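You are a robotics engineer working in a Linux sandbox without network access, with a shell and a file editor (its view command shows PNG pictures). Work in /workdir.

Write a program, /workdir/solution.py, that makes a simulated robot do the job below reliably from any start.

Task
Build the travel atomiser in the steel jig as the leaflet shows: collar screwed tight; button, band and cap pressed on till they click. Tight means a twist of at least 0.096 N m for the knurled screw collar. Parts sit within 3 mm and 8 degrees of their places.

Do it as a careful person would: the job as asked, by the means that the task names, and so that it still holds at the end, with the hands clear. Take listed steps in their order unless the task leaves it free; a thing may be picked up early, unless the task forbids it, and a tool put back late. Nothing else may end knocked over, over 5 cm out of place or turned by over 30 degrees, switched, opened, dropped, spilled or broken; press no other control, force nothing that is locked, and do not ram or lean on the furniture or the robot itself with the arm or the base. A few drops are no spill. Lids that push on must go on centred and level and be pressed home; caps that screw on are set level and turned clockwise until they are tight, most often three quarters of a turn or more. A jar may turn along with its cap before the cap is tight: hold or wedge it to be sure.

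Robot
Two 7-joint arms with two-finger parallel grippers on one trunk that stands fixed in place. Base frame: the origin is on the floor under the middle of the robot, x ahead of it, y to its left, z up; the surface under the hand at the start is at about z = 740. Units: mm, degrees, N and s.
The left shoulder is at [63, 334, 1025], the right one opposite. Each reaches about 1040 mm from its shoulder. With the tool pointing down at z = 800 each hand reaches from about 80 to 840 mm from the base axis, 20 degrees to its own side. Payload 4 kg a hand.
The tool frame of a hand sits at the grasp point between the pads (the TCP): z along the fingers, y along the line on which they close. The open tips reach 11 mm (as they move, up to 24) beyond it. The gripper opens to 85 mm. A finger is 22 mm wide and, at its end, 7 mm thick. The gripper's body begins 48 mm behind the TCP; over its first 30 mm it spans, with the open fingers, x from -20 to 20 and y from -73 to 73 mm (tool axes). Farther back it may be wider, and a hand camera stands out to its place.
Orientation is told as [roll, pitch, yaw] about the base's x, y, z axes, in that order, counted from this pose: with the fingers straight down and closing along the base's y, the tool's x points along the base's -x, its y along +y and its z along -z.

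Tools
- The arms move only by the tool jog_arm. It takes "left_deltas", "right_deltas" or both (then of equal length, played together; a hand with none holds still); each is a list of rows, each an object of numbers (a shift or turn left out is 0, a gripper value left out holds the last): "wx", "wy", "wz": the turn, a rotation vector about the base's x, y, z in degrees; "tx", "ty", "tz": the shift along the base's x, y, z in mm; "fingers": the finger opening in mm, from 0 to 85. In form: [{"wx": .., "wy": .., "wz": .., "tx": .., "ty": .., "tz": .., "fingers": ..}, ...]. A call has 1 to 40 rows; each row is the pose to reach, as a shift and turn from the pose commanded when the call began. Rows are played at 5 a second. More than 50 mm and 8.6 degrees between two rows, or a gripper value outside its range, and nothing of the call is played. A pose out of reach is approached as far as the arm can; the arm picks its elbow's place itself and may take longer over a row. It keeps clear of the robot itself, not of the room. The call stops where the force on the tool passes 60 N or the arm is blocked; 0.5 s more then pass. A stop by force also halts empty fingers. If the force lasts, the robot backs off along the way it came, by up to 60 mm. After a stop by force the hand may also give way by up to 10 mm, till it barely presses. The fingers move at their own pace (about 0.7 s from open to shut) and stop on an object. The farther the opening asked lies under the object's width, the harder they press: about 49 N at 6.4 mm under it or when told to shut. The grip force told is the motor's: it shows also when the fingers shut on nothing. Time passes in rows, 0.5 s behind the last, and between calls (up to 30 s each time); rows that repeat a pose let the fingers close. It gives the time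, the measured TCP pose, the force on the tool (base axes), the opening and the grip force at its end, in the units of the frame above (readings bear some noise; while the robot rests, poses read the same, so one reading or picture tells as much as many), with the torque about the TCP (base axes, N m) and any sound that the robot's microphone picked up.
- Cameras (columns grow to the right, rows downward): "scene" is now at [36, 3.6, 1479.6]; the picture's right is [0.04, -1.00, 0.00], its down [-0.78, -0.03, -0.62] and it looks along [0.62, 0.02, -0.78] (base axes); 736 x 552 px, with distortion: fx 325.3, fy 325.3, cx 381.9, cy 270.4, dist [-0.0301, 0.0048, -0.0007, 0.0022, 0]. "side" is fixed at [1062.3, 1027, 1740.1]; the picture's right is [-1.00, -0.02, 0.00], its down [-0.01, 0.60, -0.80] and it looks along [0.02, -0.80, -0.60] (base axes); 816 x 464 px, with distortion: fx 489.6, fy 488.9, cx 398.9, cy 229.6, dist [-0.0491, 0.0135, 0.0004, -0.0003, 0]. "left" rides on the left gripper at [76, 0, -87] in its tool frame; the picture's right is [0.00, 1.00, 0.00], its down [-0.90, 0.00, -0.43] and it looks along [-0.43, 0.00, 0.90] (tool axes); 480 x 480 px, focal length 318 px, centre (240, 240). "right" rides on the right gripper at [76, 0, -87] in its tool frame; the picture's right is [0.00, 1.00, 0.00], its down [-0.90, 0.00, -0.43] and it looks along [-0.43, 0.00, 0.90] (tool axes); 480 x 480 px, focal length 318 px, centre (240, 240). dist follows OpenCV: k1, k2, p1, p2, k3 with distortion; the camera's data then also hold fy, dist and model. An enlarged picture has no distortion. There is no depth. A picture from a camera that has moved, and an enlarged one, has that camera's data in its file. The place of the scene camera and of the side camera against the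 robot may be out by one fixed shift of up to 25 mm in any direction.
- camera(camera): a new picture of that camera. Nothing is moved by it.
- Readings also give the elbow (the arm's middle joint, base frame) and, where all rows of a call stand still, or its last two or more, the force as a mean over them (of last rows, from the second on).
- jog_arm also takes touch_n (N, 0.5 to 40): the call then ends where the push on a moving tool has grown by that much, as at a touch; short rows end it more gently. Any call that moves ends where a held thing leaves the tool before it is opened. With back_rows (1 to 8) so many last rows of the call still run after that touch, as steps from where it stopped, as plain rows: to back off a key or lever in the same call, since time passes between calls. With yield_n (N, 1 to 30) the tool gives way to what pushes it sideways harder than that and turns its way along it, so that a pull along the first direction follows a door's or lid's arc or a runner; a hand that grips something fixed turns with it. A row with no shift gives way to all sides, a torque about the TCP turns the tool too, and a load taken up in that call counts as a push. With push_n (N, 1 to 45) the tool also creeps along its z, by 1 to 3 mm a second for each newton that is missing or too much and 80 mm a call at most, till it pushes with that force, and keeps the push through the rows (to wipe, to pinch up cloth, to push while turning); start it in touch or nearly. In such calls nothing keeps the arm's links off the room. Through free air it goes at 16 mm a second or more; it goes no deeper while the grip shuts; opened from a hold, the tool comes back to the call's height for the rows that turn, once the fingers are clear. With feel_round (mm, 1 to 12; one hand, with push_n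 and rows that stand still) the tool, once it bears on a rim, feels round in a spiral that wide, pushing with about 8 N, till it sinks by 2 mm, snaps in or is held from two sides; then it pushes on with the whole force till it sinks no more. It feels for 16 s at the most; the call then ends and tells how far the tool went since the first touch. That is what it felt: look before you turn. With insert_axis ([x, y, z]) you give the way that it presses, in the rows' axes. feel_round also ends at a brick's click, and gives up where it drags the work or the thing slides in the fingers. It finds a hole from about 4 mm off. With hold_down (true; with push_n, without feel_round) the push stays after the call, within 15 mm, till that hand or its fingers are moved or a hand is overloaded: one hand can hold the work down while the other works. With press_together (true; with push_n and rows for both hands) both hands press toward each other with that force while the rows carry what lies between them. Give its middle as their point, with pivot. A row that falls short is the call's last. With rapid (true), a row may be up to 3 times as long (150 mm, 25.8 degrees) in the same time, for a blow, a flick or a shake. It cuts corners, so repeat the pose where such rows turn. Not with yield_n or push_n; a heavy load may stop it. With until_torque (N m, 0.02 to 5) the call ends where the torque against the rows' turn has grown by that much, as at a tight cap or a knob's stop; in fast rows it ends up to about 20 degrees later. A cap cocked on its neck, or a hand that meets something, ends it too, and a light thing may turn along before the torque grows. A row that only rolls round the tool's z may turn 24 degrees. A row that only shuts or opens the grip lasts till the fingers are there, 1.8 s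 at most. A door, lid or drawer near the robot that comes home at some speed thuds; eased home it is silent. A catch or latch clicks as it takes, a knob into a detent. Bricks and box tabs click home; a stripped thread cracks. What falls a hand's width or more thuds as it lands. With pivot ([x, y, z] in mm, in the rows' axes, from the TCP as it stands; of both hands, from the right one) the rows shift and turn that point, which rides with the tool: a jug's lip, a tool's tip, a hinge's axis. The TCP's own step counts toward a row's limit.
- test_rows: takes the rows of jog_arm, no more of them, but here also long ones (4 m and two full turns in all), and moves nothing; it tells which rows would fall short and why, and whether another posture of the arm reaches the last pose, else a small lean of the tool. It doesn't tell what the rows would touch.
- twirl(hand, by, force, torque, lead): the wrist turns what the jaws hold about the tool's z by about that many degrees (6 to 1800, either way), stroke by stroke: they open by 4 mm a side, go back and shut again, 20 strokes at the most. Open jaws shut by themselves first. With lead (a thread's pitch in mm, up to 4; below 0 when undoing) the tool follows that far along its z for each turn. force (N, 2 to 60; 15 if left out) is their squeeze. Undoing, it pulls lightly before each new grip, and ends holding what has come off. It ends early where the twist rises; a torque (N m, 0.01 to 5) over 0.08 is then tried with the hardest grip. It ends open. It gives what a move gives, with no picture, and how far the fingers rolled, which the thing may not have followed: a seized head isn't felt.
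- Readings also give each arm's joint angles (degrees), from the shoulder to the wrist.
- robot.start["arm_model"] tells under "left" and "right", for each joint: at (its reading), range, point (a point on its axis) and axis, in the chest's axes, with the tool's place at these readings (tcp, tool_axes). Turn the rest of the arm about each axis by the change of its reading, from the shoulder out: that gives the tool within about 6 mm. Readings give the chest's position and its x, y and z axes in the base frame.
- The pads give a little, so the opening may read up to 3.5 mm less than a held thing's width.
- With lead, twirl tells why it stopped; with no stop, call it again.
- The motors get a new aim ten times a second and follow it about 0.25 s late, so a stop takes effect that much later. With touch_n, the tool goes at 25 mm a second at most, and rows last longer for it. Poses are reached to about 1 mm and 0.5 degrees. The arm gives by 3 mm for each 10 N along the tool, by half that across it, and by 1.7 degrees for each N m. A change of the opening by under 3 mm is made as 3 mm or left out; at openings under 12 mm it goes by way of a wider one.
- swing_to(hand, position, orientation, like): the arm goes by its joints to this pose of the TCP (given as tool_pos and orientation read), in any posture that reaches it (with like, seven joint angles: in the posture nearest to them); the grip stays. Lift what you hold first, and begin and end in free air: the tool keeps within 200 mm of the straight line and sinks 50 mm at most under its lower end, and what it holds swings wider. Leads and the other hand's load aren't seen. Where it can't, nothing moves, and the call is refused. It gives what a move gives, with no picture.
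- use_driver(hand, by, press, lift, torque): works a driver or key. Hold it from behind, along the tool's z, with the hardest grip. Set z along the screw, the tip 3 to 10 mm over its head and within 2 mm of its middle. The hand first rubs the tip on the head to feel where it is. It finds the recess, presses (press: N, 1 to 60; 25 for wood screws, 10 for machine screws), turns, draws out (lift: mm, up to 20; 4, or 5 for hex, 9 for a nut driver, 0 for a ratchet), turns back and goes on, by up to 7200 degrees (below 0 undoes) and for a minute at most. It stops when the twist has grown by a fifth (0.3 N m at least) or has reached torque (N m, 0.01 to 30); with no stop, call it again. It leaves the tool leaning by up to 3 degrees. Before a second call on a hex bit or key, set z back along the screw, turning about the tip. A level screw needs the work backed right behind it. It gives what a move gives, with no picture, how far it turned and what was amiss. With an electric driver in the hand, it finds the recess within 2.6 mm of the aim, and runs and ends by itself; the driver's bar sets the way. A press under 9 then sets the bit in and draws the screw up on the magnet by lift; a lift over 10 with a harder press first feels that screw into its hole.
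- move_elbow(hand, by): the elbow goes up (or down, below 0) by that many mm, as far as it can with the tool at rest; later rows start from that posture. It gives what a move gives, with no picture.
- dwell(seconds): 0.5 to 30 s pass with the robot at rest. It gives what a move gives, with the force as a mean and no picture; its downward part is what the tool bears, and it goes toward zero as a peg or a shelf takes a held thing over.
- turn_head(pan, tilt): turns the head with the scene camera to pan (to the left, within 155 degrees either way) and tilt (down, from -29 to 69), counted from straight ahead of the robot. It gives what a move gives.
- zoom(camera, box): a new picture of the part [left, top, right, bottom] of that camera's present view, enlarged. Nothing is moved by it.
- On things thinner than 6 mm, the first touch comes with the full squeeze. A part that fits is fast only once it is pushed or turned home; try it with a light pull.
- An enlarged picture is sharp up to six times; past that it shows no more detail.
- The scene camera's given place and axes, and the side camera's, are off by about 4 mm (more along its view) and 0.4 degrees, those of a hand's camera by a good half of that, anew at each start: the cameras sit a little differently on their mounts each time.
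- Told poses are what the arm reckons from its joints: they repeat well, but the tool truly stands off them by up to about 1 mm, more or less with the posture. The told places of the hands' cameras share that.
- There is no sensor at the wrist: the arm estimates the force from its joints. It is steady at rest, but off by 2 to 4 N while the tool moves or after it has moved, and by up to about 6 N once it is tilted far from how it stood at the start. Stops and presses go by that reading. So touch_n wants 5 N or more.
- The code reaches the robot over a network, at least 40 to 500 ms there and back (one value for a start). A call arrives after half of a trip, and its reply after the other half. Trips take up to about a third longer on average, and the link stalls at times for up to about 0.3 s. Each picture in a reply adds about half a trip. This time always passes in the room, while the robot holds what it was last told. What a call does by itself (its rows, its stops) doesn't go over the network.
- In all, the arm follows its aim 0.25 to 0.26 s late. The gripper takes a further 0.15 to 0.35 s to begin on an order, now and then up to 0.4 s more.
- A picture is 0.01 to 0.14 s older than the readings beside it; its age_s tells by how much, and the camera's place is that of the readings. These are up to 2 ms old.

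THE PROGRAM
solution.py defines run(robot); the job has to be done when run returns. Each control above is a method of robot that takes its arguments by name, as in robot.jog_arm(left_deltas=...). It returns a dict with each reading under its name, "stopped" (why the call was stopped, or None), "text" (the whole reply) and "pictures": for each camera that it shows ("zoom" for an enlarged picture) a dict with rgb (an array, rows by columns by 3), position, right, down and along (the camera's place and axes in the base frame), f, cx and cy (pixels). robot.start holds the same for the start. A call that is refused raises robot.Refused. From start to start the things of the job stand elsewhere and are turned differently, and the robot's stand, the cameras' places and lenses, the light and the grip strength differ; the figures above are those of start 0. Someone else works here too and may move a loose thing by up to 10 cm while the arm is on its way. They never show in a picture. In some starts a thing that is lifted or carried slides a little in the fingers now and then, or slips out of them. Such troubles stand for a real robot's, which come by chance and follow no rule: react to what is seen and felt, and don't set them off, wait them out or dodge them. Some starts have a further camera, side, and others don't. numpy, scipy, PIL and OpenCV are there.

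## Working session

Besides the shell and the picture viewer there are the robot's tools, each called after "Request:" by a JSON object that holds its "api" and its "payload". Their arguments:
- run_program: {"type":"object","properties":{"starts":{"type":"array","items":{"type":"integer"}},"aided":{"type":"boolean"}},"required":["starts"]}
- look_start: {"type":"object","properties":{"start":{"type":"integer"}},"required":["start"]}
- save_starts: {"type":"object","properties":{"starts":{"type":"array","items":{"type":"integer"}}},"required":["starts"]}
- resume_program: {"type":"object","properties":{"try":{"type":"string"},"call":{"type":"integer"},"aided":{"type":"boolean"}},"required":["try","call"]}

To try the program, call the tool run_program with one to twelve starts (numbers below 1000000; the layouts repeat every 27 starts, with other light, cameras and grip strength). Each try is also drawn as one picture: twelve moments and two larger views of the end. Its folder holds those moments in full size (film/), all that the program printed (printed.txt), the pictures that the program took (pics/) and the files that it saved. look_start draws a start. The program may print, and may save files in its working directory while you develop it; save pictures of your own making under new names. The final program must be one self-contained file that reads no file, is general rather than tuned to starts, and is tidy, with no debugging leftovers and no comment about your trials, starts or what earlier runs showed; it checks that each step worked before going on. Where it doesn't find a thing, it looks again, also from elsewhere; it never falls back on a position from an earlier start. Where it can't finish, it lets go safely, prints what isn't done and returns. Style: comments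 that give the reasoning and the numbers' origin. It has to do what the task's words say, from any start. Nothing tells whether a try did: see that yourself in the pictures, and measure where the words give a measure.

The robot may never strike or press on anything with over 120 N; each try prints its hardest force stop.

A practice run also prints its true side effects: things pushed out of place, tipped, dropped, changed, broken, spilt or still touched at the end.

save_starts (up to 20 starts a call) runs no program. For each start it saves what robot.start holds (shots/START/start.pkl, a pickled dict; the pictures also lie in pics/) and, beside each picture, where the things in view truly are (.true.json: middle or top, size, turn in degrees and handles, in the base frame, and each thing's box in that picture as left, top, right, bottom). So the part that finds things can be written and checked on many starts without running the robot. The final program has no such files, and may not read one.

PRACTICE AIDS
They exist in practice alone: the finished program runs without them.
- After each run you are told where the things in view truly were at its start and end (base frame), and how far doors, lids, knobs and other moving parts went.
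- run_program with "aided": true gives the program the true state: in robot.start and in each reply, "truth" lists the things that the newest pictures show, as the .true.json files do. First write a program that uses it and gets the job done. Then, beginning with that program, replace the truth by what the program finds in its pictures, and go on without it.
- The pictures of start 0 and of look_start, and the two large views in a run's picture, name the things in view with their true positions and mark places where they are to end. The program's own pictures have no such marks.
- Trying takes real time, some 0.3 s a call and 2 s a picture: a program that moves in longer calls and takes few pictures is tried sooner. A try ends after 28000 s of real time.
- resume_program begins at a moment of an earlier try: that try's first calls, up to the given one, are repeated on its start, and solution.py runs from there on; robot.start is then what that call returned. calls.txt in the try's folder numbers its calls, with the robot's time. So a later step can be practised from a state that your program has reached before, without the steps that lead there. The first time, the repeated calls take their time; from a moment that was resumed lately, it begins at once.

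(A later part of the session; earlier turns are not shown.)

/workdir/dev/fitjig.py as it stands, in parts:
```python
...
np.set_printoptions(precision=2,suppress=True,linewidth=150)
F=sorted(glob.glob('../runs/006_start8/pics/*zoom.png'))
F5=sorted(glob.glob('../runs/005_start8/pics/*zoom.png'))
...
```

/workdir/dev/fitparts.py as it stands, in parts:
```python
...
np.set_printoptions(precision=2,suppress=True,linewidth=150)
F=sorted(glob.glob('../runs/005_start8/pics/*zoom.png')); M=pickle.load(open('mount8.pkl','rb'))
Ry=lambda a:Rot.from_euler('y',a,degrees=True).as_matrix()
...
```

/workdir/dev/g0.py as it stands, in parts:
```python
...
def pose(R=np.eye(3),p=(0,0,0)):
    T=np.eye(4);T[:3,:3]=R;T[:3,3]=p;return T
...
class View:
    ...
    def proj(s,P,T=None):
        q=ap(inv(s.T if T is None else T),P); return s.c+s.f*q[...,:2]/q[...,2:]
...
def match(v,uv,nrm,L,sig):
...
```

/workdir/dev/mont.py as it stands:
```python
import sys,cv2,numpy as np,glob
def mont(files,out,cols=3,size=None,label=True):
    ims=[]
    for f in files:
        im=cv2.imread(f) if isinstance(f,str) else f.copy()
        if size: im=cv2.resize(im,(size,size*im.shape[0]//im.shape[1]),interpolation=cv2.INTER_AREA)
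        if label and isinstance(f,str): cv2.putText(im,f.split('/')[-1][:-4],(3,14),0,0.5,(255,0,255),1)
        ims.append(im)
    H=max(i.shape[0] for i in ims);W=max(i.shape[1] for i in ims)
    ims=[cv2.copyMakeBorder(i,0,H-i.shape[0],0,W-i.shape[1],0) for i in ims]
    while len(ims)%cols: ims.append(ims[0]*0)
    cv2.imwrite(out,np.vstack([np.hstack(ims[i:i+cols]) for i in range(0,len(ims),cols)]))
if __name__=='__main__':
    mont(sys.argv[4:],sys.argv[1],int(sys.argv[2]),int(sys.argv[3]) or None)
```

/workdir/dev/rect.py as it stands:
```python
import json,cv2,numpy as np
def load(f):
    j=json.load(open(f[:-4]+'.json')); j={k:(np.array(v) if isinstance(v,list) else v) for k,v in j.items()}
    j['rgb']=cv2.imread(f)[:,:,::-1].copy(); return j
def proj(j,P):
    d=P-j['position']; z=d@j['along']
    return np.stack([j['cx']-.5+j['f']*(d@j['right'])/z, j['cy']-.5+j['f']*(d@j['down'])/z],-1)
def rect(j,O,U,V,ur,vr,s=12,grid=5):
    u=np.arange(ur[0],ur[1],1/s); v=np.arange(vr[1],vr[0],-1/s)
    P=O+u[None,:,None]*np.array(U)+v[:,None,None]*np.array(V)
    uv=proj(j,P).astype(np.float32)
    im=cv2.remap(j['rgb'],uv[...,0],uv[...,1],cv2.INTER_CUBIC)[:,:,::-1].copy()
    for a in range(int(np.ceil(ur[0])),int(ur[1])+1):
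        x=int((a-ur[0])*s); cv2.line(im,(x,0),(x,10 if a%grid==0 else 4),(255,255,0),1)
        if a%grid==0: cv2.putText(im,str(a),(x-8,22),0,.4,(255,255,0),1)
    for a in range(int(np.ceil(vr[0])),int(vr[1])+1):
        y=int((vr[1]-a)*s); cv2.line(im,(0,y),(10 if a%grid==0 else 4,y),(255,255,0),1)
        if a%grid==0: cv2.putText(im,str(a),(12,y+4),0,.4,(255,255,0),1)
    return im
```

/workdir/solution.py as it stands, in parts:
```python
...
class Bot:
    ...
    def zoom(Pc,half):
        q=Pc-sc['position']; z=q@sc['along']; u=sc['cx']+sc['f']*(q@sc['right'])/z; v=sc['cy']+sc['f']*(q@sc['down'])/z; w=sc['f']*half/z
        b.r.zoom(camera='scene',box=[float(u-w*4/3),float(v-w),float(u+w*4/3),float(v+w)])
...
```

Request:
{"api": "run_program", "payload": {"starts": [8]}}

```text
start 8: the program ran to its end; ended at 45 s after 45 calls; force stops 0; side effects: none; picture: runs/007_start8/film.png
truly, at the start (base frame, mm): square atomiser case middle [689.0, 126.0, 783.0], turned 113.0 degrees; square refill vial middle [728.0, 67.0, 792.0], turned 31.0 degrees; neck seal middle [585.0, 110.0, 764.0], turned -90.0 degrees; atomiser pump middle [690.0, -160.0, 795.0], turned -90.0 degrees; leather case sleeve middle [742.0, 183.0, 768.0], turned -90.0 degrees; knurled screw collar middle [633.0, -248.0, 749.0], turned -144.0 degrees; spray button middle [624.0, -178.0, 759.0], turned 15.0 degrees; copper trim band middle [614.0, -77.0, 756.0], turned 40.0 degrees; tall atomiser cap middle [786.0, -148.0, 763.0], turned -12.0 degrees; steel atomiser jig middle [615.0, 10.0, 764.0], turned -90.0 degrees; atomiser parts board middle [645.0, 10.0, 777.0], turned -90.0 degrees
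truly, at the end (base frame, mm): square atomiser case middle [689.0, 126.0, 783.0], turned 113.0 degrees; square refill vial middle [728.0, 67.0, 792.0], turned 31.0 degrees; neck seal middle [585.0, 110.0, 764.0], turned -90.0 degrees; atomiser pump middle [690.0, -160.0, 795.0], turned -90.0 degrees; leather case sleeve middle [742.0, 183.0, 768.0], turned -90.0 degrees; knurled screw collar middle [633.0, -248.0, 749.0], turned -144.0 degrees; spray button middle [624.0, -178.0, 759.0], turned 15.0 degrees; copper trim band middle [614.0, -77.0, 756.0], turned 40.0 degrees; tall atomiser cap middle [786.0, -148.0, 763.0], turned -12.0 degrees; steel atomiser jig middle [615.0, 10.0, 764.0], turned -90.0 degrees; atomiser parts board middle [645.0, 10.0, 777.0], turned -90.0 degrees; atomiser leaflet middle [894.0, 114.0, 873.0], turned -84.0 degrees
 19.4 p [519.5, 60.8, 999.9] o [84.5, 44.7, 179.8] F [-1.8, 3.2, 1.7] T [0.13, -0.06, 0.2] w 85.3 gf 0.0  
[-40.2, 67.3, -59.2, 106.5, -55.6, 42.1, 94.7] [350.0, 585.0, 1191.9]
f t 22.1 p [519.9, 60.3, 999.7] o [84.4, 44.7, 179.7] F [-0.9, 1.9, 1.0] T [-0.01, -0.18, 0.05] w 40.0 gf 0.1  
s0 t 29.6 p [614.9, 10.1, 872.0] o [0.1, 0.3, 0.0] F [-2.8, 3.6, 2.1] T [-0.65, -0.3, 0.04] w 84.8 gf 0.1  
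    cam [539.3  10.4 959.6] [ 0.4259  0.0021 -0.9048] [0.0012 1.     0.0029]
s1 t 31.2 p [614.9, 10.1, 871.9] o [0.1, 0.3, 0.0] F [-2.7, 3.5, 2.1] T [-0.67, -0.31, 0.03] w 84.8 gf 0.0  
    cam [539.3  10.4 959.5] [ 0.4258  0.0021 -0.9049] [0.0012 1.     0.003 ]
s2 t 32.7 p [614.9, 10.1, 871.9] o [0.1, 0.3, 0.0] F [-2.6, 3.4, 2.0] T [-0.64, -0.26, 0.02] w 84.8 gf 0.1  
    cam [539.3  10.4 959.5] [ 0.4258  0.0022 -0.9049] [0.0012 1.     0.003 ]
s3 t 34.2 p [614.9, 10.1, 871.9] o [0.1, 0.3, 0.0] F [-2.6, 3.3, 2.1] T [-0.63, -0.27, 0.01] w 84.8 gf 0.1  
    cam [539.3  10.4 959.5] [ 0.4258  0.0021 -0.9049] [0.0012 1.     0.003 ]
s4 t 35.4 p [614.9, 10.1, 871.9] o [0.1, 0.3, 0.0] F [-2.7, 3.4, 2.0] T [-0.63, -0.3, 0.02] w 84.8 gf 0.0  
    cam [539.3  10.4 959.5] [ 0.4258  0.0021 -0.9049] [0.0012 1.     0.003 ]
s5 t 36.7 p [614.9, 10.1, 871.9] o [0.1, 0.3, 0.0] F [-2.8, 3.4, 2.0] T [-0.64, -0.3, 0.05] w 84.8 gf 0.1  
    cam [539.3  10.4 959.5] [ 0.4258  0.0021 -0.9049] [0.0012 1.     0.003 ]
s6 t 37.9 p [614.7, 11.2, 872.1] o [0.1, 0.3, 0.0] F [0.3, 1.1, 1.3] T [-0.21, 0.21, -0.04] w 84.8 gf 0.0  
    cam [539.4  11.6 959.4] [ 0.4258  0.0022 -0.9049] [0.001  1.     0.0029]
s7 t 39.2 p [614.7, 11.0, 872.2] o [0.1, 0.3, 0.0] F [0.5, 1.2, 1.2] T [-0.25, 0.25, -0.04] w 84.8 gf 0.1  
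    cam [539.4  11.5 959.4] [ 0.4257  0.0023 -0.9049] [0.001 1.    0.003]
s8 t 40.5 p [614.7, 11.0, 872.2] o [0.1, 0.3, 0.0] F [0.5, 1.1, 1.1] T [-0.2, 0.25, -0.04] w 84.8 gf 0.1  
    cam [539.4  11.5 959.4] [ 0.4258  0.0023 -0.9049] [0.001 1.    0.003]
s9 t 41.8 p [614.7, 11.0, 872.2] o [0.1, 0.3, 0.0] F [0.6, 0.9, 1.0] T [-0.18, 0.26, -0.03] w 84.8 gf 0.2  
    cam [539.4  11.5 959.4] [ 0.4258  0.0023 -0.9049] [0.001 1.    0.003]
s10 t 43.0 p [614.7, 11.0, 872.2] o [0.1, 0.3, 0.0] F [0.6, 1.1, 0.9] T [-0.21, 0.24, -0.04] w 84.8 gf 0.0  
    cam [539.4  11.5 959.4] [ 0.4258  0.0023 -0.9049] [0.001 1.    0.003]
s11 t 44.3 p [613.8, 11.2, 872.2] o [0.1, 0.3, 0.0] F [0.3, 1.4, 0.7] T [-0.34, 0.13, 0.02] w 84.8 gf 0.1  
    cam [538.6  11.6 959.5] [ 0.4258  0.0024 -0.9048] [7.e-04 1.e+00 3.e-03]
```

```bash
cd /workdir/dev; head -12 ../runs/007_start8/printed.txt | cut -c1-200; cat > handrect.py <<'EOF'
from rect import *
import glob
from mont import mont
F=sorted(glob.glob('../runs/007_start8/pics/*zoom.png'))
j=load(F[0]); P=np.array([520.,60,1000]); d=P-j['position']; d/=np.linalg.norm(d)
z=np.array([0,-1.,0]); z-=d*(z@d); z/=np.linalg.norm(z)
x1=-d; y1=np.cross(z,x1); x2=np.cross(d,z)*np.sign(np.cross(d,z)[2])
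def R(i,V,ur,vr,s):
    j=load(F[i]); j['rgb']=(255*(j['rgb']/255.)**.6).astype(np.uint8); return rect(j,P,z,V,ur,vr,s,20)
a=[R(0,y1,(-250,40),(-100,100),2.2),R(4,x2,(-250,40),(-90,110),2.2)]
b=[R(i,y1,(-110,35),(-80,80),2.9) for i in (1,2,3)]
A=np.hstack(a);B=np.hstack(b);W=max(A.shape[1],B.shape[1])
cv2.imwrite('../tmp/a.png',np.vstack([cv2.copyMakeBorder(i,0,0,0,W-i.shape[1],0) for i in (A,B)]))
EOF
python3 handrect.py
```

```text
xview t 7.3 p [519.7, 59.7, 999.8] o [-84.5, 45.0, 7.6] F [-1.0, 2.1, 2.7] T [0.35, -0.04, 0.05] w 85.3 gf 0.2  
[-43.4, 74.7, -69.2, 106.4, -41.7, 33.7, 173.8] [347.0, 615.1, 1141.0]
f t 9.5 p [520.4, 59.8, 999.8] o [-84.5, 45.1, 7.7] F [-1.5, 4.2, -1.0] T [-0.31, -0.08, -0.01] w 85.3 gf 0.1  
f t 12.2 p [520.7, 60.2, 1000.1] o [-85.2, 45.1, 7.0] F [0.0, 2.2, 0.4] T [-0.12, -0.06, -0.06] w 40.0 gf 0.1  
f t 14.9 p [520.3, 60.5, 1000.3] o [-84.7, 45.0, 7.7] F [0.4, 3.7, 1.2] T [0.05, -0.09, -0.11] w 14.8 gf 0.1  
yview t 19.4 p [519.5, 60.8, 999.9] o [84.5, 44.7, 179.8] F [-1.8, 3.2, 1.7] T [0.13, -0.06, 0.2] w 85.3 gf 0.0  
[-40.2, 67.3, -59.2, 106.5, -55.6, 42.1, 94.7] [350.0, 585.0, 1191.9]
f t 22.1 p [519.9, 60.3, 999.7] o [84.4, 44.7, 179.7] F [-0.9, 1.9, 1.0] T [-0.01, -0.18, 0.05] w 40.0 gf 0.1  
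s0 t 29.6 p [614.9, 10.1, 872.0] o [0.1, 0.3, 0.0] F [-2.8, 3.6, 2.1] T [-0.65, -0.3, 0.04] w 84.8 gf 0.1  
    cam [539.3  10.4 959.6] [ 0.4259  0.0021 -0.9048] [0.0012 1.     0.0029]
s1 t 31.2 p [614.9, 10.1, 871.9] o [0.1, 0.3, 0.0] F [-2.7, 3.5, 2.1] T [-0.67, -0.31, 0.03] w 84.8 gf 0.0  
    cam [539.3  10.4 959.5] [ 0.4258  0.0021 -0.9049] [0.0012 1.     0.003 ]
```

View /workdir/tmp/a.png

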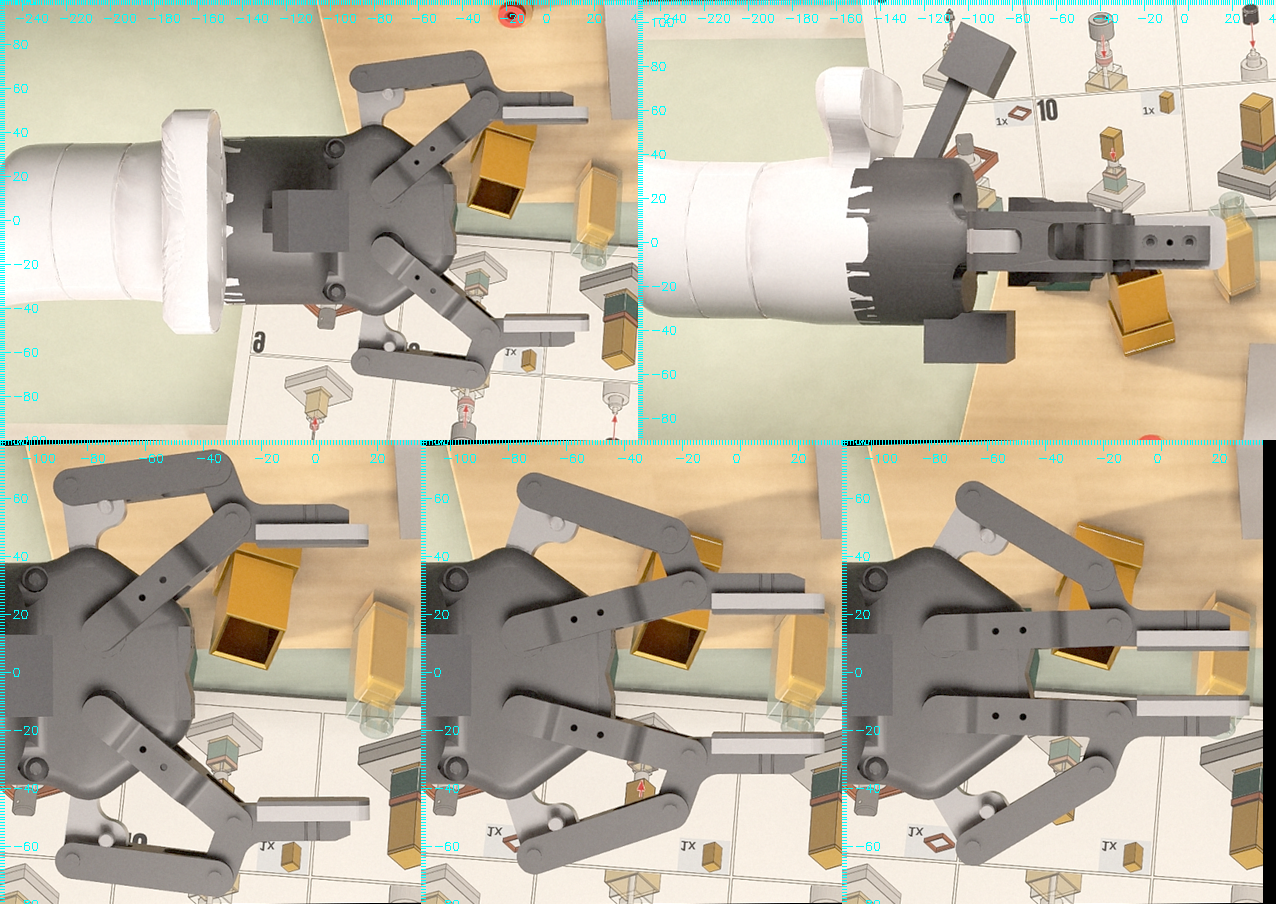

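```bash
cd /workdir/dev; cat > fitpads.py <<'EOF'
from g0 import *
import glob,pickle,sys
from mont import mont
np.set_printoptions(precision=2,suppress=True,linewidth=150)
M=pickle.load(open('mount8.pkl','rb'))
a=np.radians(25.5); s_,c_=np.sin(a),np.cos(a)
NOM=pose(np.array([[0,1,0],[-c_,0,-s_],[-s_,0,c_]]).T,[75.8,0.2,-86.8])
def pads(w,dy=0,t=7,tip=0,L=37.5,hx=11,x0=0,y0=0):
    tip=tip+11+np.sqrt(57.5**2-(w/2-5.5)**2)-44; y=w/2+dy
    S=[]
    for s in (1,-1):
        S+=[((hx,s*y,tip-4),(hx,s*y,tip-L+2)),((hx,s*(y+t),tip-4),(hx,s*(y+t),tip-L+2)),((-hx,s*y,tip-4),(-hx,s*y,tip-L+2)),((-hx+4,s*y,tip),(hx-4,s*y,tip)),((hx-.6,s*(y+1),tip-.9),(hx-.6,s*(y+t-1),tip-.9)),((hx,s*(y+1),tip-L),(hx,s*(y+t-1),tip-L))]
    S=np.array(S)+[x0,y0,0]; u=np.linspace(0,1,10)[None,:,None]
    return (S[:,:1]*(1-u)+S[:,1:]*u).reshape(-1,3),np.repeat(S[:,1]-S[:,0],10,0)
P='../runs/006_start8/pics/'; ims=[]
for h,fs in (('left',['030_left','033_zoom','037_zoom','040_zoom']),('right',['075_right','078_zoom','082_zoom','085_zoom'])):
  for f,w in zip(fs,(85.3,60.3,40.5,20.4)):
    v=View(load(P+f+'.png')); v.T=NOM@M[h]; v.img=np.sqrt(v.img*255)
    x0=np.array([0,7,0,37.5,11,0,0.]);x=x0.copy()
    for sig in (5,4,3,2,1.5,1,1):
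        Pt,D=pads(w,*x); uv=v.proj(Pt); t=v.proj(Pt+.01*D)-uv; t/=np.linalg.norm(t,axis=1)[:,None]; n=np.c_[t[:,1],-t[:,0]]
        off,wt=match(v,uv,n,3*sig,sig); q=uv+off[:,None]*n
        x=least_squares(lambda x:np.r_[((v.proj(pads(w,*x)[0])-q)*n).sum(1)*wt,(x-x0)*[.3,.3,.3,.3,20,.3,.3]],x,loss='cauchy',f_scale=sig/2).x
    print(h,w,x,np.median(off.reshape(-1,10),1))
    if w in(85.3,40.5):
        im=(255*(v.rgb[:,:,::-1]/255.)**.6).astype(np.uint8); sc=4 if w>80 else 2.4; im=cv2.resize(im,None,fx=sc,fy=sc,interpolation=cv2.INTER_CUBIC)
        U=(v.proj(pads(w,*x)[0])+.5)*sc-.5
        for u in U: cv2.circle(im,tuple(np.round(u*8).astype(int)),9,(255,255,0),-1,cv2.LINE_AA,3)
        c=U[:60].mean(0).astype(int); ims.append(im[c[1]-200:c[1]+250,c[0]-170:c[0]+170])
mont(ims,'../tmp/a.png',4)
EOF
python3 fitpads.py
```

```text
left 85.3 [ 1.27  7.07  0.45 36.54 11.   -1.04  0.96] [ 0.13 -0.1   0.02  1.45  0.06  0.14 -0.43 -0.23 -0.   -0.32  0.81  1.69]
left 60.3 [ 0.67  6.87 -0.21 36.29 11.   -0.46  0.85] [ 0.11 -0.09  0.01  0.54  0.03  0.12 -0.39 -0.19 -0.07 -0.43  1.19  1.9 ]
left 40.5 [ 0.43  6.84 -0.08 36.34 11.   -0.59  0.77] [ 0.12 -0.05  0.07  1.35  0.18  0.25 -0.28 -0.1   0.03 -0.23  0.82  1.37]
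left 20.4 [ 0.33  6.84  0.38 36.67 11.   -0.95  0.75] [ 0.07  0.07  0.13  0.81  0.26  0.8  -0.14  0.01  0.05 -0.01  0.28  0.25]
right 85.3 [ 3.48  8.32  7.05 39.13 11.   -5.63  0.58] [ 0.4   0.04  0.23  0.51  0.27  1.11  0.09 -0.03  0.11  0.09  0.62  0.38]
right 60.3 [ 0.61  6.87  0.24 36.67 11.   -0.67  0.57] [-0.02 -0.05  0.19  1.85  0.1   1.25 -0.65 -0.2   0.17 -1.25  1.    0.14]
right 40.5 [ 0.33  6.83  0.22 36.53 11.   -0.67  0.55] [ 0.05 -0.08  0.25  1.15  0.15  0.85 -0.57 -0.16  0.25 -0.99  0.89  0.29]
right 20.4 [ 0.15  6.74 -0.26 36.34 11.   -0.34  0.47] [ 0.13  0.04  0.26  0.4  -0.25  0.35 -0.25 -0.03  0.21 -0.9  -0.65  0.65]
```

View /workdir/tmp/a.png

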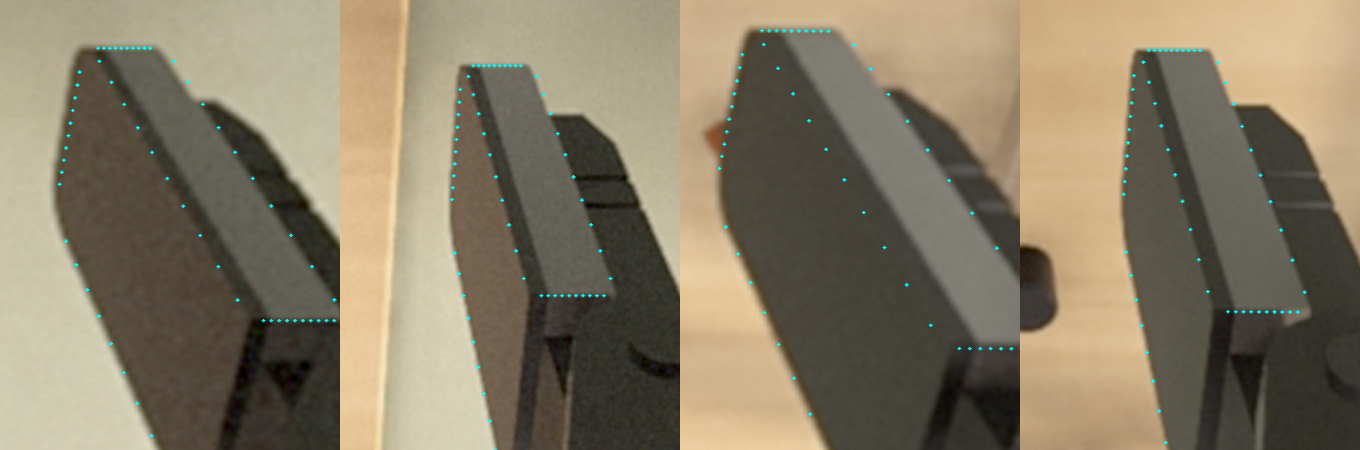

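```bash
cd /workdir/dev
python3 -c "
import cv2,numpy as np
P='../runs/004_start8/pics/'
a=cv2.imread(P+'007_left.png').astype(float);b=cv2.imread(P+'008_zoom.png').astype(float);c=cv2.imread(P+'009_zoom.png').astype(float)
print(a.mean((0,1)),b.mean((0,1)),a[100:300,100:300].mean((0,1)),c.mean((0,1)), (a-b).std())
import glob
for s in range(0,27,2):
  o=[]
  for h in('left','right'):
    im=cv2.imread(f'../shots/{s}/pics/000_{h}.png').astype(np.float32); l=cv2.Laplacian(im[...,1],-1); o+=[im[:280].mean((0,1)).round(),(im>=254).mean().round(2),np.median(abs(l)).round(1)]
  print(s,*o)
"; python3 mont.py ../tmp/a.png 5 320 $(for s in 3 4 7 9 12 13 14 18 21 26; do echo ../shots/$s/pics/000_right.png; done)
```

```text
[125.54125    153.62941406 164.6993316 ] [114.97034722 140.98295139 151.34066406] [136.381425 179.09675  203.93385 ] [124.88858941 164.64844184 188.05461806] 7.136670174234271
0 [153. 171. 171.] 0.01 4.0 [147. 164. 160.] 0.0 5.0
2 [110. 141. 143.] 0.0 4.0 [ 97. 124. 128.] 0.0 3.0
4 [151. 188. 200.] 0.04 6.0 [126. 158. 172.] 0.0 3.0
6 [120. 145. 154.] 0.0 3.0 [115. 139. 147.] 0.0 4.0
8 [137. 166. 173.] 0.0 4.0 [132. 162. 166.] 0.0 2.0
10 [137. 170. 181.] 0.02 4.0 [143. 179. 197.] 0.03 3.0
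12 [136. 163. 177.] 0.02 4.0 [121. 146. 152.] 0.0 2.0
14 [138. 173. 184.] 0.03 6.0 [110. 141. 156.] 0.0 5.0
16 [142. 173. 168.] 0.0 2.0 [119. 149. 149.] 0.0 2.0
18 [130. 152. 147.] 0.0 2.0 [155. 183. 177.] 0.0 4.0
20 [111. 139. 150.] 0.0 2.0 [120. 149. 160.] 0.01 3.0
22 [134. 168. 178.] 0.0 5.0 [147. 178. 185.] 0.03 3.0
24 [125. 144. 138.] 0.0 5.0 [125. 147. 143.] 0.0 4.0
26 [107. 124. 120.] 0.0 5.0 [129. 150. 143.] 0.0 3.0
```

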